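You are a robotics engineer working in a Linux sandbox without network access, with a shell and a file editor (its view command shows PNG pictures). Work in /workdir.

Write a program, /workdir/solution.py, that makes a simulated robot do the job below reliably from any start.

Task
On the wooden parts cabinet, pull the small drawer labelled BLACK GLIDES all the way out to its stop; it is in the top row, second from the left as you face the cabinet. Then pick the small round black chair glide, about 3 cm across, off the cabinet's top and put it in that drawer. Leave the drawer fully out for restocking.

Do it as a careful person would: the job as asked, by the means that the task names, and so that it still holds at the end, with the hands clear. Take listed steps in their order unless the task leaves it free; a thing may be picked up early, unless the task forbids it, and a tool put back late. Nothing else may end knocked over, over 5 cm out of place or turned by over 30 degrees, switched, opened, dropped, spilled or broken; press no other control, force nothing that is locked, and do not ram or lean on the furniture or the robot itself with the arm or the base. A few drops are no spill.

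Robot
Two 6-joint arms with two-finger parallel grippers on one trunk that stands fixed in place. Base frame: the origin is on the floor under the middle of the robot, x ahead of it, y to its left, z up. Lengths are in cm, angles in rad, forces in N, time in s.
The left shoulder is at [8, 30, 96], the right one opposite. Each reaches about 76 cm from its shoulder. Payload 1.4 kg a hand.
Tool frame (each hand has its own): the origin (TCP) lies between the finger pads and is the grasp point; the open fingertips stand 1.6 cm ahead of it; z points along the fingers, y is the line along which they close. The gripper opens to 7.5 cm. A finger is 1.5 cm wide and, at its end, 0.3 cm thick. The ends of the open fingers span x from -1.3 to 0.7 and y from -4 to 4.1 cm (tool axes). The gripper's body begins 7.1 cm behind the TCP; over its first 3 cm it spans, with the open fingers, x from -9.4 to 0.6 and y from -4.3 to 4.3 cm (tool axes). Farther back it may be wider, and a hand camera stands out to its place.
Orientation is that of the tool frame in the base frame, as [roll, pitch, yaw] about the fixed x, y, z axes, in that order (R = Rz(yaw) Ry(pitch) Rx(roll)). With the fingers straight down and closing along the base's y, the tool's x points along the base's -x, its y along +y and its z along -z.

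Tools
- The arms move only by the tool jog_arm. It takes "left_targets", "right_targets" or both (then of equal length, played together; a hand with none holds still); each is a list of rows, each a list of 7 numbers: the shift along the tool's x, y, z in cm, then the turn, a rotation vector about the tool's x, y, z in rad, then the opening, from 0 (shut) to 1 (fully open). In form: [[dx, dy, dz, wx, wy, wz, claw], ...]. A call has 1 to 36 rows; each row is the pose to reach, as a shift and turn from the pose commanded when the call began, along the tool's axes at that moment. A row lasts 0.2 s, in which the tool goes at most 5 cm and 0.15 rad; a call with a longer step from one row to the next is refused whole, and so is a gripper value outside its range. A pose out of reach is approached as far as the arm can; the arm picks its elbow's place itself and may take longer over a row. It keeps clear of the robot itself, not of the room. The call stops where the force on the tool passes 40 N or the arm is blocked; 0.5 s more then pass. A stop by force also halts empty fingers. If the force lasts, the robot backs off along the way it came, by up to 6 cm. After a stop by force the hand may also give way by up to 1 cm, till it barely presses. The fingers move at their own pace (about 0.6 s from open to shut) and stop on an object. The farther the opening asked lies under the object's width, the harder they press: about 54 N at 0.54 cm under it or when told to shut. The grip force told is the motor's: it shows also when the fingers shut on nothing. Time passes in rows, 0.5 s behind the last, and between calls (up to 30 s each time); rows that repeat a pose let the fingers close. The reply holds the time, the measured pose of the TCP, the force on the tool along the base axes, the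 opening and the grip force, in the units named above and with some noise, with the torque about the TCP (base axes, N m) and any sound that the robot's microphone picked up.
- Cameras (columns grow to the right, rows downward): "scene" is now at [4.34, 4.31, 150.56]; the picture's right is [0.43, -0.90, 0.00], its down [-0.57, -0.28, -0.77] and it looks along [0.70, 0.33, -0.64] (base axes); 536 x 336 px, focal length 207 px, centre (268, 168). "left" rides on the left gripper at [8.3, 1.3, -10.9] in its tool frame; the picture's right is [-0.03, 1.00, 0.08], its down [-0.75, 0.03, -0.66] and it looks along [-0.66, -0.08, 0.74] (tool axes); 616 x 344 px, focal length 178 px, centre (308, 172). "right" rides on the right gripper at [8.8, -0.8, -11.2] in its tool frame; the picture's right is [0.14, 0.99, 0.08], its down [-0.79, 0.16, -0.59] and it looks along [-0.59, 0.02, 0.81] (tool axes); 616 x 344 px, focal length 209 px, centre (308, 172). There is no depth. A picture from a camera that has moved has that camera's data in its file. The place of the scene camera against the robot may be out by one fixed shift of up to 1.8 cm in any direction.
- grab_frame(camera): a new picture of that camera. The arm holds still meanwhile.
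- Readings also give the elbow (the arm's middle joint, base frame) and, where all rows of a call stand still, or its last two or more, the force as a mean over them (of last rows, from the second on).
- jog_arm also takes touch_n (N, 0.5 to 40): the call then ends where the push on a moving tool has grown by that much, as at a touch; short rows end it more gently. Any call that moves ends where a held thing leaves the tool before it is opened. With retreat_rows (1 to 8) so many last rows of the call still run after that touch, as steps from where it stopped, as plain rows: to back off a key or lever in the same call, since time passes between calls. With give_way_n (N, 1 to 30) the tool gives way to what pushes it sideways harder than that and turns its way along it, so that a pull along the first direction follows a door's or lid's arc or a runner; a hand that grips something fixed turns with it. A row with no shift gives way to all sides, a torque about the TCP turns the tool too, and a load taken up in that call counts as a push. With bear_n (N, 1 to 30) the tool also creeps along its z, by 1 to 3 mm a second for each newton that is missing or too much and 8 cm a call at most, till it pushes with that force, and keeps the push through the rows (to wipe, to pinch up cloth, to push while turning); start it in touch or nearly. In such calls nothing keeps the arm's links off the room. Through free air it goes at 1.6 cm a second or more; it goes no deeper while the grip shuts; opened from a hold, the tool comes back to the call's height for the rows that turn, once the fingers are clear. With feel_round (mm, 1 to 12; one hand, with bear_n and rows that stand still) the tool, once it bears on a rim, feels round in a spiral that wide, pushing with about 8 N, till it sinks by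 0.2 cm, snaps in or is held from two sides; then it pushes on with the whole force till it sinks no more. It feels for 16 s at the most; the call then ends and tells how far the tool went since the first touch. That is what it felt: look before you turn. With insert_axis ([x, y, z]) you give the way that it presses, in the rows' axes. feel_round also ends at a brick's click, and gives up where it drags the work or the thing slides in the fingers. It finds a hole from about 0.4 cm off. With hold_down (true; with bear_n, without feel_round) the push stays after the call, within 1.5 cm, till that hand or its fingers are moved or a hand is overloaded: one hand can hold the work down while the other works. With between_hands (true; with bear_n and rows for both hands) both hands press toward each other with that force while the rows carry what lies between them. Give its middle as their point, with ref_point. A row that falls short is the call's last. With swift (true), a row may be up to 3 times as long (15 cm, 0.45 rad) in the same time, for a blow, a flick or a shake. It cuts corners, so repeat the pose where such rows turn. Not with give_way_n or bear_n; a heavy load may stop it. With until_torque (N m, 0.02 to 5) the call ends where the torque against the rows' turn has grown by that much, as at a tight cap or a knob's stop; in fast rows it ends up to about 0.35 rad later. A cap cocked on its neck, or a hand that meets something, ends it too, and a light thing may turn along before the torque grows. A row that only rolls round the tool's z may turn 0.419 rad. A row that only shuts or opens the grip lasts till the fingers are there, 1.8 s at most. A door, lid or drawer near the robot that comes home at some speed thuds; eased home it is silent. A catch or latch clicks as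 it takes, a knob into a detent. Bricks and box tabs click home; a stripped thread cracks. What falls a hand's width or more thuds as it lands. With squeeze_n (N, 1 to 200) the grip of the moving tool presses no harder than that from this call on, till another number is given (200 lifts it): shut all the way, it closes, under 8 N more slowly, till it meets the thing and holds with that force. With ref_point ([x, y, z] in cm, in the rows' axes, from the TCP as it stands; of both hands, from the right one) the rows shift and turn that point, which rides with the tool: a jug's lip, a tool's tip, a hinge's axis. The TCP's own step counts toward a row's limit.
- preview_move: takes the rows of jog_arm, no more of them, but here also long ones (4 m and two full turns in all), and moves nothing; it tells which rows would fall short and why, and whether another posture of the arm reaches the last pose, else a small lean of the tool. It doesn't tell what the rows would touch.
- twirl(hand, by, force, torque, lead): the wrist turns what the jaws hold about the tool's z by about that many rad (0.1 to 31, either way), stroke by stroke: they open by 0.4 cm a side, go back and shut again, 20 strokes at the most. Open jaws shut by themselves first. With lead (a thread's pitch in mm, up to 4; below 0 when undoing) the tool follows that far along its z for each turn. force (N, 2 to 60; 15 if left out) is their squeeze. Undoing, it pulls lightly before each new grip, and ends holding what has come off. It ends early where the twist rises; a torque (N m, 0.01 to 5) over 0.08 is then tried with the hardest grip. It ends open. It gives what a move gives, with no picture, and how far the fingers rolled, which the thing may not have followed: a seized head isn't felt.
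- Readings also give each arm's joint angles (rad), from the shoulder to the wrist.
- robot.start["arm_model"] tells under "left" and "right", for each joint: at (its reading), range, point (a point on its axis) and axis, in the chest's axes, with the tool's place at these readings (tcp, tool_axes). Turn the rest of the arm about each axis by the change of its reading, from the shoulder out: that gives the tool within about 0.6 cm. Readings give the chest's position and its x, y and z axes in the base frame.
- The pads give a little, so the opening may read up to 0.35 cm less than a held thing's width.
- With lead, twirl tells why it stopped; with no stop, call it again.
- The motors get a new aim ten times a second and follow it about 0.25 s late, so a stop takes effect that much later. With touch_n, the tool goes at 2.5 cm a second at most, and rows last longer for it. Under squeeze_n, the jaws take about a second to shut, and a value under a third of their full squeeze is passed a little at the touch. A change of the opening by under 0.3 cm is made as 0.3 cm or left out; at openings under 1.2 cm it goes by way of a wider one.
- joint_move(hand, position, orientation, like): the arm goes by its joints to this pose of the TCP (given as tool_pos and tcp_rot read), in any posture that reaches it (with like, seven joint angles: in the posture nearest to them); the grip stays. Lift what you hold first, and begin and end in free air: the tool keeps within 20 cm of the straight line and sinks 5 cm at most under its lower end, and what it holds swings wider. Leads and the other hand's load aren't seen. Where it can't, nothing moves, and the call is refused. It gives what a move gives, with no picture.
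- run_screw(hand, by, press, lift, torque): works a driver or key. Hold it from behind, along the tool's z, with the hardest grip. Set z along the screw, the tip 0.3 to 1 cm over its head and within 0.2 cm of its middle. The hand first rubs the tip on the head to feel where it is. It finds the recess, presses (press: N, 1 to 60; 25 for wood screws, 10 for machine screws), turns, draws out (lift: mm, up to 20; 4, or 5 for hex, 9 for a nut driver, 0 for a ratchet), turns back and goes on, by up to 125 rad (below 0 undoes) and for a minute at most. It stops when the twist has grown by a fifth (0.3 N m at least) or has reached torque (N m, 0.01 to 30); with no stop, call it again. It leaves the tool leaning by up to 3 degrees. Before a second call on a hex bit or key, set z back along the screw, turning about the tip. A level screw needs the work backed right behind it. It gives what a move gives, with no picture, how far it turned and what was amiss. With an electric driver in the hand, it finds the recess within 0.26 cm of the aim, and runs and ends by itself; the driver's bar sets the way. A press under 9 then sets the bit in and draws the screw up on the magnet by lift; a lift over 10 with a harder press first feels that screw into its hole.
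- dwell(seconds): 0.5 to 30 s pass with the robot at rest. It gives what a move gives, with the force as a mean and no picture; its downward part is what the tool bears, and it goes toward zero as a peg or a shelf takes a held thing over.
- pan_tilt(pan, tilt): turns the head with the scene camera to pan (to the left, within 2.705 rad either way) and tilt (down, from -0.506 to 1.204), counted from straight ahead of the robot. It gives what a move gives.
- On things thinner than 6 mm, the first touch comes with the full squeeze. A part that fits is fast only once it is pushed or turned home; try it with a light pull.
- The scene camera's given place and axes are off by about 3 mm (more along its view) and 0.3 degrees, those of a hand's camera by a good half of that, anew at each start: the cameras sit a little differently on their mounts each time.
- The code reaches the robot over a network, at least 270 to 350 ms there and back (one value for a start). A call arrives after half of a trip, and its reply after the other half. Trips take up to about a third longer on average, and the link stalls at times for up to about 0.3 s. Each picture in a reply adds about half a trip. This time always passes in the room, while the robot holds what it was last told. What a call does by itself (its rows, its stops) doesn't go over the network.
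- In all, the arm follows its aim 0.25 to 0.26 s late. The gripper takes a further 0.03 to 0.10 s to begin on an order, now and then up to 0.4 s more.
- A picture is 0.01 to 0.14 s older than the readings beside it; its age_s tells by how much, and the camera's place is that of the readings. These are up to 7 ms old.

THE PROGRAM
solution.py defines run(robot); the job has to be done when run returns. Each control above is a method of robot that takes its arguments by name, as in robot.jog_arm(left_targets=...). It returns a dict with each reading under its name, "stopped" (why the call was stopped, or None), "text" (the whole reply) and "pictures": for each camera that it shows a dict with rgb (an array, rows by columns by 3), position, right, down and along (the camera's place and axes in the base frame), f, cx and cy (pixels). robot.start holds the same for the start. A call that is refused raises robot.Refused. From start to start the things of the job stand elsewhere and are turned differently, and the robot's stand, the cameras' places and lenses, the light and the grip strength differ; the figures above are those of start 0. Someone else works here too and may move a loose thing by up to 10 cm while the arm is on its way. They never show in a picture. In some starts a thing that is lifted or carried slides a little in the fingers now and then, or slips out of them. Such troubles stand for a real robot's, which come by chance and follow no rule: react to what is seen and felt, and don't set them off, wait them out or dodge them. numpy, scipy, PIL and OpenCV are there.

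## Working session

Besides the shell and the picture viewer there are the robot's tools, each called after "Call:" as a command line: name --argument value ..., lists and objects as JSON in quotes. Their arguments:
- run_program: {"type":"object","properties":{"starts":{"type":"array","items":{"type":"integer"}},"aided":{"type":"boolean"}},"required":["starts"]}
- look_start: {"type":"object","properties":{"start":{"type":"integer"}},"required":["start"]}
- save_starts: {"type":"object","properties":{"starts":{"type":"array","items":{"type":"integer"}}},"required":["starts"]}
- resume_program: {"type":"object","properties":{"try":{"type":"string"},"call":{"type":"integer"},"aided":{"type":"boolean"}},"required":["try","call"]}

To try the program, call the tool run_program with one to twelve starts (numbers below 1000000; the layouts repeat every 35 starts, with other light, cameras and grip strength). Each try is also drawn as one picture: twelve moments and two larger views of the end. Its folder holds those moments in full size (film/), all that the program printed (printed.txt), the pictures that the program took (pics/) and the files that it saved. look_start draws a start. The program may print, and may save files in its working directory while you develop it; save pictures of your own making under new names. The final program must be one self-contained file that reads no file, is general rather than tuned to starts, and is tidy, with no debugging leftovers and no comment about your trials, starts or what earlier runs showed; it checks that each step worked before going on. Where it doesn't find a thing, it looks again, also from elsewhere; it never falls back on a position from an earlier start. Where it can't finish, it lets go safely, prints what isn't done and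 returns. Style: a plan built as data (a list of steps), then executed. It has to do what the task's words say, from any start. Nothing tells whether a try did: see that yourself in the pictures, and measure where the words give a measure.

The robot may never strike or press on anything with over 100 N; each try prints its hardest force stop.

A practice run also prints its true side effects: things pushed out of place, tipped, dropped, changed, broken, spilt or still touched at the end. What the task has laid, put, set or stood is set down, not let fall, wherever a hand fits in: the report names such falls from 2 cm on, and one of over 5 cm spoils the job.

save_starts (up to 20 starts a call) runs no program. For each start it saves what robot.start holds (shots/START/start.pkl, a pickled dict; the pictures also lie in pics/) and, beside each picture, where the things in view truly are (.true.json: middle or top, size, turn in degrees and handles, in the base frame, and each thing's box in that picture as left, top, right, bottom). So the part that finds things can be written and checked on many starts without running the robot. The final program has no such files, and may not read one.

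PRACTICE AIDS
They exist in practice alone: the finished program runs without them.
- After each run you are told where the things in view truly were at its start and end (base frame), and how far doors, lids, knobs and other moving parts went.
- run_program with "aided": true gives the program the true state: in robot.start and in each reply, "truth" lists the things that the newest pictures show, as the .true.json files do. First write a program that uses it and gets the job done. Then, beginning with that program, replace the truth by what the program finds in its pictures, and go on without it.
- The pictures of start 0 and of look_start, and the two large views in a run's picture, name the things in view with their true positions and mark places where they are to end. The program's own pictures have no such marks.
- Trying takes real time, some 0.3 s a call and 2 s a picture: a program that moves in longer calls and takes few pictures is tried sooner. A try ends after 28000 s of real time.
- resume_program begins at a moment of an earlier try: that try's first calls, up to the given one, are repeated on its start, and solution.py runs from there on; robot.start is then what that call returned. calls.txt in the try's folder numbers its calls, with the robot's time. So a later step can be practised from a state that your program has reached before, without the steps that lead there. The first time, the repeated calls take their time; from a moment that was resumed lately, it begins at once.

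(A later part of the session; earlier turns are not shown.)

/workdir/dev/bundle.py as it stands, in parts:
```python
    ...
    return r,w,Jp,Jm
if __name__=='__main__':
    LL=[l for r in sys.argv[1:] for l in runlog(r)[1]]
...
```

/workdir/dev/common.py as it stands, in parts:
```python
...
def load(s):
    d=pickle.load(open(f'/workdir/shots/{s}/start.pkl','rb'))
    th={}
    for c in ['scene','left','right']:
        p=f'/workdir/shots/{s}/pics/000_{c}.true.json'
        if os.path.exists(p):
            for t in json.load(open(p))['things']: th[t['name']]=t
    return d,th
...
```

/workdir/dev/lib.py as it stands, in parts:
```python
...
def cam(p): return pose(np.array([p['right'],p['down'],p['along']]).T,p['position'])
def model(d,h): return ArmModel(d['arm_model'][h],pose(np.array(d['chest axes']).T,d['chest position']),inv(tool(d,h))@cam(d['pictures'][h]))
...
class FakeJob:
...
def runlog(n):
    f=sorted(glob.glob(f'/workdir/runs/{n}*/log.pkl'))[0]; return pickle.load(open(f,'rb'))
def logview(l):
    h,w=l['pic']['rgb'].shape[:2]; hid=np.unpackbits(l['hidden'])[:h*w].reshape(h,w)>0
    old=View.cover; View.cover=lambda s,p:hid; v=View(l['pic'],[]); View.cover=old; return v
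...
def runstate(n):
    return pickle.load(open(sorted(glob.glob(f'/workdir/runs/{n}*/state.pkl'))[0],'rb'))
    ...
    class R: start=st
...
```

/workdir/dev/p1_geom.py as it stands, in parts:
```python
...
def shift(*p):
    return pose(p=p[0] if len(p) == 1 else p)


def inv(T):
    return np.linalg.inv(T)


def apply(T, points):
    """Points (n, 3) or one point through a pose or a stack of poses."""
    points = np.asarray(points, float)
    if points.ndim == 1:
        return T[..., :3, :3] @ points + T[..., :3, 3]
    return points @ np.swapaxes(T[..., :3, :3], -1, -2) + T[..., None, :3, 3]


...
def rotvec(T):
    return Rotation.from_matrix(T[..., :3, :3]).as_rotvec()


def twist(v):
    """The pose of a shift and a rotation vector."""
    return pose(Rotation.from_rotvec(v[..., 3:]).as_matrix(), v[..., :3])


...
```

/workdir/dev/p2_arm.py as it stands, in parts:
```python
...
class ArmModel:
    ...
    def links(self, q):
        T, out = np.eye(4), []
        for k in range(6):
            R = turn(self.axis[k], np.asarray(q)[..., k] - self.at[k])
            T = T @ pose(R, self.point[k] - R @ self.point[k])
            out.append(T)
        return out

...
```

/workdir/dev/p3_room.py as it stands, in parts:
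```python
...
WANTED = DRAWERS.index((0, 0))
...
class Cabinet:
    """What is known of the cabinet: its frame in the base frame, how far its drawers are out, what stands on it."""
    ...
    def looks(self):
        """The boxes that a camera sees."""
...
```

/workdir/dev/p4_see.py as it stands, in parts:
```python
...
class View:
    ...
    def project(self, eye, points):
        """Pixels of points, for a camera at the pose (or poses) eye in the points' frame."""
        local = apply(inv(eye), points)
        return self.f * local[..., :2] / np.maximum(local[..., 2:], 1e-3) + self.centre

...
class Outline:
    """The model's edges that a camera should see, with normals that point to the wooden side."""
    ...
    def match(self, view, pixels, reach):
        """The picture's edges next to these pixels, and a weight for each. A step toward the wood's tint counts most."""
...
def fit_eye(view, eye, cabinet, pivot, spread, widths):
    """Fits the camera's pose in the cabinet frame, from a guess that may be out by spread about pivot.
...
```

View /workdir/pics/a.png

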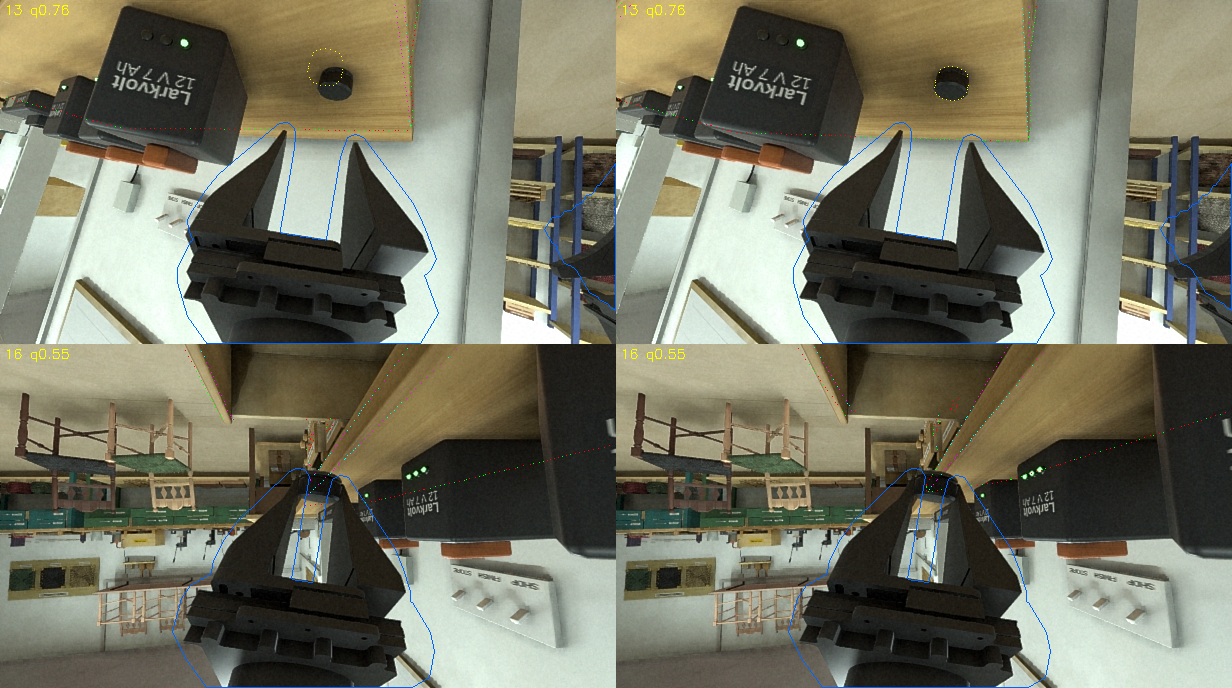

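Call:
run_program --starts '[2]' --aided true

```text
start 2: the program ran to its end; ended at 173 s after 69 calls; force stops 0; side effects: cab a d1 was not taken as far as it goes; picture: runs/017_start2/film.png
truly, at the start (base frame, cm): black glides drawer middle [73.5, 5.3, 88.3], slid to 2.57 (shut 0.0, open 16.4); felt glide middle [62.5, 9.4, 97.1], turned 25.0 degrees; white glides drawer middle [66.3, 17.5, 88.3], slid to 0.0 (shut 0.0, open 16.4); beech plugs ten drawer middle [66.3, 17.5, 79.8], slid to 0.0 (shut 0.0, open 16.4); beech keys sixty drawer middle [66.3, 17.5, 71.3], slid to 0.0 (shut 0.0, open 16.4); beech shims six drawer middle [66.3, 17.5, 62.8], slid to 0.0 (shut 0.0, open 16.4); six millimetre beech shim middle [66.9, 18.2, 61.1], turned -53.0 degrees; beech plugs twelve drawer middle [75.4, 6.9, 79.8], slid to 0.0 (shut 0.0, open 16.4); speaker battery middle [77.5, -9.7, 101.4], turned -46.0 degrees
truly, at the end (base frame, cm): black glides drawer middle [73.5, 5.3, 88.3], slid to 2.57 (shut 0.0, open 16.4); felt glide middle [62.5, 9.4, 97.1], turned 25.0 degrees; speaker battery middle [77.5, -9.7, 101.4], turned -46.0 degrees; speaker battery middle [74.4, 3.2, 101.4], turned -70.0 degrees; speaker battery middle [86.0, -19.6, 101.4], turned -49.0 degrees; white glides drawer middle [66.3, 17.5, 88.3], slid to 0.0 (shut 0.0, open 16.4); brown glides drawer middle [84.6, -3.7, 88.3], slid to 0.0 (shut 0.0, open 16.4); beech plugs twelve drawer middle [75.4, 6.9, 79.8], slid to 0.0 (shut 0.0, open 16.4); beech plugs ten drawer middle [66.3, 17.5, 79.8], slid to 0.0 (shut 0.0, open 16.4); beech plugs fourteen drawer middle [84.6, -3.7, 79.8], slid to 0.0 (shut 0.0, open 16.4); grey glides drawer middle [93.7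, -14.3, 88.3], slid to 0.0 (shut 0.0, open 16.4); beech keys seventy drawer middle [75.4, 6.9, 71.3], slid to 0.0 (shut 0.0, open 16.4)
truly, parts that move: black glides drawer slides from 0 (shut) to 164 (open) mm: 25.7 at the start, 25.7 to 25.7 on the way, 25.7 at the end; white glides drawer slides from 0 (shut) to 164 (open) mm: 0 at the start, 0 to 0 on the way, 0 at the end; beech plugs ten drawer slides from 0 (shut) to 164 (open) mm: 0 at the start, 0 to 0 on the way, 0 at the end; beech keys sixty drawer slides from 0 (shut) to 164 (open) mm: 0 at the start, 0 to 0 on the way, 0 at the end; beech shims six drawer slides from 0 (shut) to 164 (open) mm: 0 at the start, 0 to 0 on the way, 0 at the end; beech plugs twelve drawer slides from 0 (shut) to 164 (open) mm: 0 at the start, 0 to 0 on the way, 0 at the end; brown glides drawer slides from 0 (shut) to 164 (open) mm: 0 at the start, 0 to 0 on the way, 0 at the end; beech plugs fourteen drawer slides from 0 (shut) to 164 (open) mm: 0 at the start, 0 to 0 on the way, 0 at the end
```

```bash
cat /workdir/runs/017*/log.txt
```

```text
[ 0.365  0.696  0.674  1.103  1.468 -0.056]
(-3, 3, -1, -1, 1, 1, -0.5, 0.5, 0.25, -0.25, -0.25, 0.25)
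0.5 -0.71 +0.26 -0.50 -0.68 -0.28 +0.20 -0.14 +0.08 +0.26 -0.17 -0.55 -0.67
0.12 -0.71 +0.29 -0.70 -0.69 +0.18 +0.25 +0.11 +0.20 +0.36 +0.05 -0.03 -0.48
easeout -0.82 +0.23 -0.66 -0.67 +0.17 +0.37 -0.40 +0.02 +0.08 +0.30 -0.25 +0.02
fast -1.03 +0.90 -0.55 -0.72 +0.16 +0.42 -0.21 +0.02 +0.36 +0.32 -0.23 -0.54
0.5hold10 -0.68 +0.25 -0.59 -0.70 -0.25 +0.32 -0.71 -0.07 +0.31 +0.19 +0.01 -0.24
```

```bash
cd /workdir/dev && cat > t26.py <<'E'
from lib import *
import bundle
from multiprocessing import Pool
def meas(l):
    if l['q']<.5: return
    v=logview(l); cab=Cabinet(l['frame']); cab.out=l['out'].copy(); cab.seen[WANTED]=True; p=(l['eye']@inv(l['camera']))[:3,3]
    e,q=fit_eye(v,l['eye'],cab,p,np.repeat([.7,.03],3),(3,2,2))
    if q<.75: return
    o=Outline(v,e,cab.looks()); P=o.points; px=v.project(e,P); f,w=o.match(v,px,2); r=((px-f)*o.normals).sum(1)
    J=np.array([((v.project(shift(p)@twist(1e-4*np.eye(6)[k])@shift(-p)@e,P)-px)*o.normals).sum(1)/1e-4 for k in range(6)]).T
    W=.05*w/(1+r**2)**2
    return dict(side=l['side'],joints=l['joints'],T=e@inv(l['camera']),read=cam(l['pic'])@inv(l['camera']),frame=l['frame'],H=J.T*W@J,q=q)
if __name__=='__main__':
    D=pickle.load(open('meas.pkl','rb')) if os.path.exists('meas.pkl') else {}
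    for r in sys.argv[1:]:
        for f in sorted(glob.glob(f'/workdir/runs/{r}*/state.pkl')):
            n=f.split('/')[-2]
            with Pool(2) as pool: D[n]=[m for m in pool.map(meas,runlog(n)[1]) if m]
    pickle.dump(D,open('meas.pkl','wb'))
E
OMP_NUM_THREADS=1 python3 t26.py 015 016; cat > t27.py <<'E'
from lib import *
np.set_printoptions(linewidth=200,precision=2,suppress=True)
D=pickle.load(open('meas.pkl','rb')); DATA=[]
for n,ms in D.items():
    st=runstate(n)[0]
    for h in ('left','right'):
        m=model(st,h); rows=[]
        for x in ms:
            if x['side']!=h: continue
            q=x['joints']; Ls=m.links(q); R=x['read']; T=x['frame']@x['T']; F=x['frame'][:3,:3]
            P=np.array([apply(L,p) for L,p in zip(Ls,m.point)]); A=np.array([L[:3,:3]@a for L,a in zip(Ls,m.axis)])
            J=np.c_[np.cross(A,R[:3,3]-P),A].T
            y=np.r_[(T-R)[:3,3],rotvec(T@inv(R))]; F6=np.kron(np.eye(2),F)
            C=F6@np.linalg.inv(x['H']+np.diag([.05]*3+[30]*3))@F6.T
            lever=np.cross(A,apply(R,np.array([-4,0,-12.]))-P)[:,2]
            rows.append((y,C,J,lever,R[:3,3],q))
        if len(rows)>2: DATA.append((n,h,rows))
if __name__=='__main__':
  for n,h,rows in DATA[:3]:
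    print(n,h)
    for y,C,J,lv,p,q in rows[:14]: print(y[:3].round(1),np.degrees(y[3:]).round(1),'sd',np.sqrt(np.diag(C))[:3].max().round(2),'q',q.round(1),'lev',lv.round()[1:],'dq',np.degrees(np.linalg.solve(J[3:,3:],y[3:])).round(1))
E
python3 t27.py
```

```text
015_start2 left
[ 0.8 -0.5 -0.1] [ 1.6 -1.9 -1.2] sd 0.38 q [-0.3  0.5  0.9  1.2  0.7  1.6] lev [-40. -28.  -5.  -3.   0.] dq [-0.6  0.3 -2.3]
[ 1.4 -0.   0.2] [ 1.7 -1.4 -1. ] sd 0.26 q [ 0.3  0.8  0.7  0.9  1.5 -0. ] lev [-50. -32.  -8.  -0.   0.] dq [-0.6  0.8 -2.2]
[ 1.  -0.3  0.2] [ 2.2 -1.  -1. ] sd 3.1 q [0.2 0.8 0.7 0.6 1.6 0.6] lev [-54. -34. -10.   0.   0.] dq [-0.6  0.5 -2.6]
[ 1.  -0.3  0.2] [ 2.2 -0.8 -1.1] sd 3.97 q [0.2 0.9 0.6 0.6 1.6 0.6] lev [-56. -34. -10.   0.   0.] dq [-0.4  0.4 -2.5]
[ 1.1 -0.2  0.3] [ 0.8 -1.1 -1.5] sd 0.51 q [-0.   0.5  0.9  1.2  1.   1.7] lev [-40. -28.  -6.  -3.   0.] dq [ 0.  -0.1 -2. ]
[ 1.  -0.2  0.1] [ 2.3 -1.1 -1. ] sd 2.36 q [0.3 0.8 0.7 0.6 1.6 0.6] lev [-54. -34. -10.   0.   0.] dq [-0.6  0.5 -2.6]
[ 0.9 -0.2  0.1] [ 2.2 -0.9 -1.4] sd 4.04 q [0.3 0.9 0.6 0.5 1.6 0.6] lev [-56. -35. -10.   0.   0.] dq [-0.5  0.1 -2.7]
[ 0.4 -0.5 -0.6] [ 2.2 -2.8 -1.6] sd 0.39 q [0.  0.4 0.9 1.2 1.  1.6] lev [-38. -29.  -7.  -2.   0.] dq [-1.1  0.8 -3.1]
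[ 0.9 -0.3 -0. ] [ 2.6 -1.3 -1.1] sd 3.62 q [0.3 0.9 0.6 0.6 1.7 0.6] lev [-55. -34. -10.   0.   0.] dq [-0.9  0.6 -3. ]
[ 0.8 -0.4 -0.1] [ 2.8 -1.5 -1.1] sd 4.06 q [0.3 0.9 0.7 0.5 1.7 0.6] lev [-56. -35. -10.   0.   0.] dq [-1.   0.6 -3.3]
[ 1.  -0.2  0.2] [ 1.1 -1.5 -1.3] sd 0.38 q [-0.2  0.4  0.9  1.3  0.8  1.5] lev [-39. -28.  -5.  -3.   0.] dq [-0.2  0.  -2.1]
[-0.3 -1.5  1.5] [ -2.2  -1.9 -13.9] sd 3.9 q [0.3 0.9 0.6 0.6 1.6 0.6] lev [-55. -34. -10.   0.   0.] dq [ -2.8 -12.7  -6. ]
[ 0.9 -0.5 -0.2] [ 1.9 -1.7 -1.1] sd 0.29 q [-0.2  0.3  1.2  0.9  0.9  1.5] lev [-39. -31.  -7.  -3.   0.] dq [-0.6  0.5 -2.3]
015_start2 right
[ 1.2 -0.6 -0.2] [-1.1 -1.   2.1] sd 0.35 q [0.2 0.8 0.7 1.  1.  1.8] lev [-49. -31.  -7.  -2.   0.] dq [ 0.9 -0.5 -3. ]
[ 1.4 -0.3 -0.4] [-2.2 -1.   1.6] sd 0.11 q [ 0.2  0.6  1.9 -0.5  1.1  0.3] lev [-45. -31. -11.  -1.   0.] dq [ 1.  -0.7 -3.1]
[ 1.6 -0.6 -0.5] [-2.4 -1.3  0.8] sd 0.1 q [ 0.2  0.8  1.8 -0.9  1.1  0.4] lev [-47. -28. -11.  -0.   0.] dq [ 0.8 -0.4 -3.1]
[ 1.6 -0.6 -0.5] [-2.4 -1.3  0.9] sd 0.08 q [ 0.3  0.9  1.7 -0.9  1.1  0.4] lev [-49. -29. -11.  -0.   0.] dq [ 0.9 -0.5 -3.2]
[ 1.5 -0.4 -0.2] [-2.1  0.4  2.5] sd 0.2 q [ 0.6  0.   2.1  0.3  1.9 -1.5] lev [-33. -32.  -8.   1.  -0.] dq [ 0.6 -0.5 -3. ]
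[ 1.3 -0.1 -0.3] [-2.8 -0.2  2.4] sd 0.43 q [ 0.8  0.6  0.7  1.   1.9 -1.8] lev [-46. -31.  -8.   1.  -0.] dq [ 0.8 -0.3 -3.3]
[ 1.1 -0.5 -0.1] [-0.9 -1.3  1.9] sd 0.42 q [0.1 0.6 0.7 1.1 0.9 1.7] lev [-45. -29.  -7.  -2.   0.] dq [ 0.7 -0.4 -2.8]
[ 1.3 -0.2 -0.1] [-2.5 -0.5  2.3] sd 0.36 q [ 0.8  0.3  1.2  0.8  1.7 -1.8] lev [-40. -33.  -9.   1.  -0.] dq [ 0.8 -0.3 -3.2]
[ 1.1 -0.4 -0.1] [-1.  -1.3  2. ] sd 0.34 q [0.2 0.7 0.7 1.  0.9 1.8] lev [-47. -30.  -7.  -2.   0.] dq [ 0.8 -0.4 -2.9]
[ 1.4 -0.2 -0.2] [-2.4 -0.3  2.5] sd 0.61 q [ 0.7  0.6  0.7  1.   1.7 -1.8] lev [-45. -31.  -9.   1.  -0.] dq [ 0.8 -0.4 -3.2]
[ 1.4 -0.3 -0.1] [-2.4 -0.5  2.5] sd 0.51 q [ 0.7  0.4  1.   0.8  1.6 -1.8] lev [-43. -33.  -9.   0.  -0.] dq [ 0.9 -0.5 -3.3]
015_start3 left
[-0.7 -0.3  0.3] [2.2 1.  0.8] sd 0.38 q [ 0.9  0.6  0.9  1.2  2.5 -1.8] lev [-42. -28.  -4.   4.  -0.] dq [3.  0.8 0.8]
[-0.7  0.  -0.8] [2.3 1.1 0.2] sd 0.15 q [ 1.   0.5  2.2 -0.7  2.5  0.4] lev [-38. -26.  -9.   1.  -0.] dq [ 2.2  0.3 -0.4]
[-0.5 -0.1 -0.8] [ 2.1  1.3 -0.1] sd 0.09 q [ 1.   0.7  2.1 -1.2  2.4 -0.5] lev [-41. -23. -10.   0.  -0.] dq [ 2.3 -0.1 -0.2]
[-0.5 -0.1 -0.8] [ 2.   1.3 -0. ] sd 0.08 q [ 1.   0.8  2.  -1.2  2.4 -0.6] lev [-42. -24. -10.   0.  -0.] dq [ 2.2 -0.  -0.2]
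[-1.2  0.3 -0.1] [2.6 1.4 0.8] sd 0.14 q [0.9 0.3 1.4 1.  1.8 0.9] lev [-38. -29.  -4.   1.   0.] dq [3.1 0.9 0.6]
[-0.8 -0.7  0.2] [-0.3  3.6  0.7] sd 0.5 q [-0.2  0.4  1.   1.3  0.6  1.7] lev [-39. -27.  -3.  -4.   0.] dq [2.9 0.7 0.9]
[-1.   0.  -0.2] [1.1 2.5 0.8] sd 0.37 q [ 0.5  0.1  1.2  1.   1.8 -1.8] lev [-33. -31.  -8.   1.  -0.] dq [2.9 0.4 0.8]
[-1.3 -0.3 -0.3] [1.  3.1 0.9] sd 0.6 q [ 0.3  0.6  0.8  1.   1.4 -0.5] lev [-47. -31.  -8.  -0.  -0.] dq [3.1 0.7 0.7]
[-1.4 -0.2 -0.6] [0.9 2.6 0.9] sd 0.66 q [ 0.3  0.7  0.7  1.   1.3 -0.2] lev [-49. -31.  -8.  -1.   0.] dq [2.6 0.7 0.6]
[-1.3 -0.  -0.3] [1.  3.4 1.2] sd 0.65 q [ 0.3  0.8  0.8  0.9  1.3 -0.2] lev [-50. -32.  -7.  -1.   0.] dq [3.3 0.8 0.9]
[-1.2  0.1 -0.4] [1.1 3.4 1.2] sd 0.39 q [ 0.3  0.8  0.9  0.8  1.3 -0.2] lev [-51. -32.  -8.  -1.   0.] dq [3.4 0.8 0.9]
[-1.   0.5 -0.3] [2.7 3.1 0.7] sd 0.22 q [ 0.7  0.5  1.2  0.9  1.3 -0.8] lev [-45. -31.  -6.  -1.  -0.] dq [4.  0.5 0.5]
[-0.6  0.5  0.1] [2.9 1.1 1.1] sd 0.62 q [ 1.   0.6  1.   1.3  1.9 -1.5] lev [-43. -28.  -3.   2.  -0.] dq [3.4 0.9 0.9]
[-0.5  0.5  0.2] [3.1 0.1 1.1] sd 0.49 q [ 1.3  0.4  1.4  1.2  2.  -1.7] lev [-38. -27.  -2.   2.  -0.] dq [3.4 1.  1.1]
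```

```bash
cd /workdir/dev && wc -l p*.py dbg.py && cat p1_geom.py p2_arm.py p3_room.py
```

```text
   77 p1_geom.py
  100 p2_arm.py
  169 p3_room.py
  322 p4_see.py
   76 p5_path.py
  246 p6_robot.py
  155 p7_choose.py
  295 p8_job.py
   59 dbg.py
 1499 total
import copy
from collections import namedtuple

import cv2
import numpy as np
from scipy import ndimage, optimize
from scipy.spatial.transform import Rotation

X, Y, Z = np.eye(3)
RNG = np.random.default_rng(0)


class Failed(Exception):
    """A step could not be done."""


# ---------------------------------------------------------------- geometry

def unit(v):
    v = np.asarray(v, float)
    return v / np.maximum(np.linalg.norm(v, axis=-1, keepdims=True), 1e-12)


def pose(R=np.eye(3), p=(0, 0, 0)):
    R, p = np.asarray(R, float), np.asarray(p, float)
    T = np.zeros(np.broadcast_shapes(R.shape[:-2], p.shape[:-1]) + (4, 4))
    T[..., :3, :3], T[..., :3, 3], T[..., 3, 3] = R, p, 1
    return T


def shift(*p):
    return pose(p=p[0] if len(p) == 1 else p)


def inv(T):
    return np.linalg.inv(T)


def apply(T, points):
    """Points (n, 3) or one point through a pose or a stack of poses."""
    points = np.asarray(points, float)
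    if points.ndim == 1:
        return T[..., :3, :3] @ points + T[..., :3, 3]
    return points @ np.swapaxes(T[..., :3, :3], -1, -2) + T[..., None, :3, 3]


def turn(axis, angle):
    """Rotation matrices about one axis."""
    K = np.cross(np.eye(3), unit(axis))
    angle = np.asarray(angle, float)[..., None, None]
    return np.eye(3) + np.sin(angle) * K + (1 - np.cos(angle)) * (K @ K)


def rotvec(T):
    return Rotation.from_matrix(T[..., :3, :3]).as_rotvec()


def twist(v):
    """The pose of a shift and a rotation vector."""
    return pose(Rotation.from_rotvec(v[..., 3:]).as_matrix(), v[..., :3])


def angle_about(axis, a, b):
    """The turn about an axis that brings direction a to b."""
    along = (a @ axis) * (b @ axis)
    return np.arctan2(np.cross(a, b) @ axis, (a * b).sum(-1) - along)


def wrap(a):
    return (a + np.pi) % (2 * np.pi) - np.pi


def grid(*axes):
    """All combinations of the values, one array an axis."""
    return [m.ravel() for m in np.meshgrid(*axes, indexing="ij")]


# ---------------------------------------------------------------- the arm's model

JOINTS = [0, 1, 3, 4, 5, 6]
FULL_OPEN = 7.5
PAD = np.array([-0.4, 0.0, 0.6])
TRUNK = [((-7, 16.8), (-42.5, 42.5), (79, 87)), ((-8, 8), (-8, 8), (0, 79)),
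         ((-3.5, 3.5), (-3.5, 3.5), (87, 138)), ((-12, 12), (-12, 12), (138, 170))]


def beads(a, b, n):
    """Spheres (x, y, z, radius) strung from a to b."""
    return np.linspace(np.asarray(a, float), np.asarray(b, float), n)


def finger_spheres():
    """The rim of one finger, its pad at y = 0: a straight front and a back that widens like a ramp."""
    rim = np.array([[0.4, -6.4], [0.4, 1.35], [-0.8, 1.35], [-5.4, -2.8], [-7.4, -4.0], [-9.2, -4.6], [-9.2, -6.4]])
    run = np.r_[0, np.cumsum(np.linalg.norm(np.diff(rim, axis=0), axis=1))]
    at = np.r_[np.linspace(0, run[1], 8), np.linspace(run[2], run[5], 11), run[6]]
    x, z = np.interp(at, run, rim[:, 0]), np.interp(at, run, rim[:, 1])
    thick = np.interp(z, [-4.5, 1.35], [2.0, 0.1])
    return np.vstack([np.c_[x, y, z, np.full(len(x), 0.25)] for y in (np.full(len(x), 0.2), thick)])


FINGER = finger_spheres()


class ArmModel:
    """Kinematics of one arm, and its shape as spheres."""

    def __init__(self, data, chest, camera):
        self.at = np.array(data["at"])[JOINTS]
        self.low, self.high = np.array(data["range"])[JOINTS].T
        self.point = apply(chest, np.array(data["point"])[JOINTS])
        self.axis = unit(np.array(data["axis"])[JOINTS] @ chest[:3, :3].T)
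        axes = Rotation.from_matrix(np.array(data["tool_axes"]).T).as_matrix()
        self.tool = chest @ pose(axes, data["tcp"])
        p, a = self.point, self.axis
        self.wrist = p[4] + a[4] * ((p[5] - p[4]) @ a[4])
        self.low[2] = self.at[2] - angle_about(a[1], p[2] - p[1], p[3] - p[2]) + 0.15
        self.camera = camera

    def links(self, q):
        T, out = np.eye(4), []
        for k in range(6):
            R = turn(self.axis[k], np.asarray(q)[..., k] - self.at[k])
            T = T @ pose(R, self.point[k] - R @ self.point[k])
            out.append(T)
        return out

    def forward(self, q):
        return self.links(q)[5] @ self.tool

    def inverse(self, T):
        """Joint angles for tool poses, and how far (rad) they stay inside their ranges."""
        p, a = self.point, self.axis
        D = T @ inv(self.tool)
        wrist = apply(D, self.wrist)
        d0 = angle_about(a[0], np.cross(a[1], Z), wrist - p[0])
        back = turn(a[0], -d0)
        R = back @ D[..., :3, :3]
        wrist = (back @ (wrist - p[0])[..., None])[..., 0] + p[0]
        roll_axis = R @ a[5]
        sense = np.sign(np.cross(a[4], a[5]) @ a[1])
        d4 = sense * (np.arcsin(np.clip(roll_axis @ a[1], -1, 1)) - np.arcsin(a[5] @ a[1]))
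        pitch = angle_about(a[1], turn(a[4], d4) @ a[5], roll_axis)
        flange = turn(a[1], pitch) @ turn(a[4], d4)
        d5 = angle_about(a[5], a[4], np.swapaxes(flange, -1, -2) @ R @ a[4])
        reach = wrist - turn(a[1], pitch) @ (self.wrist - p[3]) - p[1]
        upper, fore = p[2] - p[1], p[3] - p[2]
        lu, lf = np.linalg.norm(upper), np.linalg.norm(fore)
        bend = ((reach ** 2).sum(-1) - lu ** 2 - lf ** 2) / (2 * lu * lf)
        d2 = np.arccos(np.clip(bend, -1, 1)) - angle_about(a[1], upper, fore)
        d1 = angle_about(a[1], upper + turn(a[1], d2) @ fore, reach)
        middle = (self.low + self.high) / 2
        q = middle + wrap(self.at + np.stack([d0, d1, d2, pitch - d1 - d2, d4, d5], -1) - middle)
        return q, np.minimum(q - self.low, self.high - q).min(-1)

    def hand_parts(self, opening):
        """The hand in the tool frame: two fingers, their rails, the motor and the camera."""
        eye = apply(self.camera, -1.1 * Z) * [1, 0, 1]
        finger = FINGER + [0, opening / 2, 0, 0]
        rails = [beads([x, -3.1, -7.8, 1.2], [x, 3.1, -7.8, 1.2], 5) for x in (-0.4, -3.0, -5.8, -8.4)]
        return [finger, finger * [1, -1, 1, 1], np.vstack(rails),
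                beads([-4.9, 0, -10.5, 3.4], [-4.4, 0, -17, 3.4], 4),
                np.vstack([beads([-0.5, 0, -11.8, 0.9], np.r_[eye, 0.9], 7), np.r_[eye, 2.0]])]

    def spheres(self, q, opening, truly=lambda tool: tool):
        """Middles and radii of the spheres of hand and arm at these joint angles."""
        p, links = self.point, self.links(q)
        crook = p[2] + 6.0 * turn(self.axis[1], -1.33) @ unit(p[3] - p[2])
        motor = p[4] + 0.25 * (p[4] - self.wrist)
        parts = [(truly(links[5] @ self.tool), np.vstack(self.hand_parts(opening))),
                 (links[3], beads(np.r_[p[3], 4.4], np.r_[motor, 4.0], 3)),
                 (links[2], beads(np.r_[crook, 4.4], np.r_[p[3], 3.6], 7)),
                 (links[1], beads(np.r_[p[2], 5.6], np.r_[(p[2] + 2 * p[1]) / 3, 4.2], 5))]
        return (np.concatenate([apply(T, s[:, :3]) for T, s in parts], -2),
                np.concatenate([s[:, 3] for _, s in parts]))


# ---------------------------------------------------------------- the cabinet's model
# Cabinet frame: x to the right as one faces it, y into it, z up. The origin lies on
# the top, over the knob of the wanted drawer when that is shut.

TOP_X, TOP_Y, TOP_Z = (-24.0, 66.0), (-3.15, 26.85), (-2.35, 0.0)
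BODY_X, BODY_Y, HEIGHT = (-22.8, 64.8), (2.8, 26.85), 95.3
PITCH = np.array([14.0, 0.0, -8.5])
DRAWERS = [(column, row) for row in range(6) for column in range(-1, 5)]
WANTED = DRAWERS.index((0, 0))
FRONT_X, FRONT_Y, FRONT_Z = (-6.75, 6.75), (2.0, 2.8), (-10.6, -3.1)
LABEL_X, LABEL_Z = (-5.52, 5.52), (-6.72, -4.86)
INNER_X, FLOOR_Z, RIM_Z = (-6.15, 6.15), -10.07, -3.5
KNOB = np.array([0.0, 0.0, -8.27])
KNOB_BOX = (-1.1, 1.1), (-0.7, 0.9), (-1.1, 1.1)
TRAVEL, AJAR = 16.4, 3.3
WALL_Y = 28.0
LEEWAY = 0.6
BATTERY_BODY, BATTERY_HEIGHT = 8.2, 10.1
WOOD, PAPER, OTHER = range(3)


class Boxes:
    """A set of boxes, to cast rays at and to keep clear of."""

    def __init__(self):
        self.poses, self.halves, self.stuff, self.drawer, self.outlined = [], [], [], [], []

    def add(self, xs, ys, zs, frame=np.eye(4), stuff=WOOD, drawer=-1, outlined=False):
        span = np.array([xs, ys, zs], float)
        self.poses.append(frame @ shift(span.mean(1)))
        self.halves.append(np.abs(span[:, 1] - span[:, 0]) / 2)
        self.stuff.append(stuff)
        self.drawer.append(drawer)
        self.outlined.append(outlined)
        return self

    def distance(self, points):
        """Signed distance of points from the nearest box."""
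        flat = points.reshape(-1, 3).T.astype(np.float32)
        nearest = np.full(flat.shape[1], np.inf, np.float32)
        for T, half in zip(np.float32(self.poses), np.float32(self.halves)):
            d = np.abs(T[:3, :3].T @ (flat - T[:3, 3:])) - half[:, None]
            nearest = np.minimum(nearest, np.sqrt((np.maximum(d, 0) ** 2).sum(0)) + np.minimum(d.max(0), 0))
        return nearest.reshape(points.shape[:-1])

    def cast(self, origin, rays):
        """For each ray: how far it goes, what it meets, and a number for the face that it meets."""
        depth, stuff, face = np.full(len(rays), np.inf), np.full(len(rays), OTHER), np.full(len(rays), -1)
        for k, (T, half) in enumerate(zip(self.poses, self.halves)):
            start, d = np.atleast_2d(origin - T[:3, 3]) @ T[:3, :3], T[:3, :3].T @ rays.T + 1e-12
            a, b = (-half - start).T / d, (half - start).T / d
            entries = np.minimum(a, b)
            enter = entries.max(0)
            hit = (enter <= np.maximum(a, b).min(0)) & (enter > 0) & (enter < depth)
            depth[hit], stuff[hit], face[hit] = enter[hit], self.stuff[k], 3 * k + entries[:, hit].argmax(0)
        return depth, stuff, face

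    def in_sight(self, origin, points):
        """Whether no box stands between the origin and each point."""
        origins, rays = np.broadcast_arrays(origin, points - origin)
        return self.cast(origins.reshape(-1, 3), rays.reshape(-1, 3))[0].reshape(rays.shape[:-1]) > 0.98

    def edges(self, spacing=0.4):
        """Points on the edges of the outlined boxes, their directions, edge numbers and drawers."""
        parts = []
        for k in np.flatnonzero(self.outlined):
            T, half = self.poses[k], self.halves[k]
            for axis in np.flatnonzero(half > 0.5):
                along = np.eye(3)[axis]
                n = int(2 * half[axis] / spacing) + 1
                steps = np.outer(np.linspace(0.4 - half[axis], half[axis] - 0.4, n), along)
                for corner in np.unique(CORNERS * half * (1 - along), axis=0):
                    parts.append((apply(T, corner + steps), np.tile(T[:3, axis], (n, 1)),
                                  np.full(n, len(parts)), np.full(n, self.drawer[k])))
        return [np.concatenate(column) for column in zip(*parts)]


CORNERS = np.array(grid([-1, 1], [-1, 1], [-1, 1])).T


class Clutter:
    """Where on the top batteries may stand: a map that pictures whittle down."""

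    CELL, CORNER = 0.25, np.array([TOP_X[0], TOP_Y[0]]) - 10

    def __init__(self):
        x, y = np.meshgrid(np.arange(self.CORNER[0], TOP_X[1] + 10, self.CELL),
                           np.arange(self.CORNER[1], TOP_Y[1] + 10, self.CELL))
        self.cells = np.stack([x, y, 0 * x], -1)
        self.keep((x > TOP_X[0]) & (x < TOP_X[1]) & (y > TOP_Y[0] - 2) & (y < TOP_Y[1]))

    def keep(self, taken):
        self.taken = taken
        outside, inside = (cv2.distanceTransform(np.uint8(m), cv2.DIST_L2, 5) for m in (~taken, taken))
        self.apart = self.CELL * (outside - inside)

    def carve(self, view, eye, solid):
        """Frees the cells over which the picture shows something else than a battery."""
        pixels = view.project(eye, self.cells[self.taken][:, None] + np.outer(np.linspace(0.4, BATTERY_BODY, 5), Z))
        row, column, shown = view.index(pixels)
        taken = self.taken.copy()
        taken[self.taken] = ~(shown & ~solid[row, column]).any(1)
        self.keep(ndimage.binary_opening(ndimage.binary_fill_holes(taken), iterations=2))

    def distance(self, points):
        on_map = np.clip(points[..., :2], self.CORNER, self.cells[-1, -1, :2])
        aside = sample(self.apart, (on_map - self.CORNER) / self.CELL) + np.abs(points[..., :2] - on_map).max(-1)
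        over = np.maximum(points[..., 2] - BATTERY_HEIGHT, -points[..., 2])
        return np.hypot(np.maximum(aside, 0), np.maximum(over, 0)) + np.minimum(np.maximum(aside, over), 0)


class Cabinet:
    """What is known of the cabinet: its frame in the base frame, how far its drawers are out, what stands on it."""

    def __init__(self, frame):
        self.frame = frame
        self.out = np.zeros(len(DRAWERS))
        self.seen = np.zeros(len(DRAWERS), bool)
        self.clutter = Clutter()

    def drawer_frame(self, k):
        column, row = DRAWERS[k]
        return shift(PITCH * [column, 0, row] - self.out[k] * Y)

    def looks(self):
        """The boxes that a camera sees."""
        boxes = Boxes().add(TOP_X, TOP_Y, TOP_Z, outlined=True)
        boxes.add(BODY_X, BODY_Y, (-HEIGHT, TOP_Z[0]), outlined=True)
        for k in range(len(DRAWERS)):
            frame = self.drawer_frame(k)
            boxes.add(LABEL_X, (FRONT_Y[0] - 0.01,) * 2, LABEL_Z, frame, PAPER, k, True)
            boxes.add(*KNOB_BOX, frame @ shift(KNOB))
            if k == WANTED:
                add_tray(boxes, self.out[k])
            else:
                boxes.add(FRONT_X, (FRONT_Y[0], 20), FRONT_Z, frame)
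        return boxes

    def solids(self, out):
        """The boxes to keep clear of, with the wanted drawer that far out.

        The faces that things lie on are lowered a little, since the fingertips go down to them.
        """
        boxes = Boxes().add(TOP_X, TOP_Y, (TOP_Z[0], -LEEWAY)).add(BODY_X, BODY_Y, (-HEIGHT, TOP_Z[0]))
        add_tray(boxes, out, FLOOR_Z - LEEWAY)
        for k, (column, row) in enumerate(DRAWERS):
            if k != WANTED and abs(column) <= 1 and row <= 1:
                frame = shift(PITCH * [column, 0, row] - (self.out[k] if self.seen[k] else AJAR) * Y)
                boxes.add(FRONT_X, (FRONT_Y[0], 20), FRONT_Z, frame).add(*KNOB_BOX, frame @ shift(KNOB))
        knobs = (KNOB_BOX[1][0] - AJAR, BODY_Y[1])
        boxes.add(BODY_X, knobs, (-HEIGHT, FRONT_Z[1] + 2 * PITCH[2]))
        boxes.add((2 * PITCH[0] + FRONT_X[0], BODY_X[1]), knobs, (-HEIGHT, FRONT_Z[1]))
        boxes.add((-300, 300), (WALL_Y, WALL_Y + 60), (-HEIGHT, 150))
        boxes.add((-40, TOP_X[0] - 3), (TOP_Y[1], WALL_Y + 5), (-HEIGHT, 150))
        boxes.add((5, 90), (WALL_Y - 5, WALL_Y + 5), (20, 150))
        for part in TRUNK:
            boxes.add(*part, inv(self.frame))
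        return boxes


def add_tray(boxes, out, floor=FLOOR_Z):
    """The wanted drawer, as a front, a floor and two sides."""
    frame, length = shift(-out * Y), (FRONT_Y[1], FRONT_Y[1] + 20)
    boxes.add(FRONT_X, FRONT_Y, FRONT_Z, frame, drawer=WANTED, outlined=out > 8)
    boxes.add(INNER_X, length, (floor - 0.4, floor), frame)
    for side in (-1, 1):
        boxes.add(side * (INNER_X[1] + np.array([0, 0.4])), length, (FLOOR_Z - 0.4, RIM_Z), frame)
```

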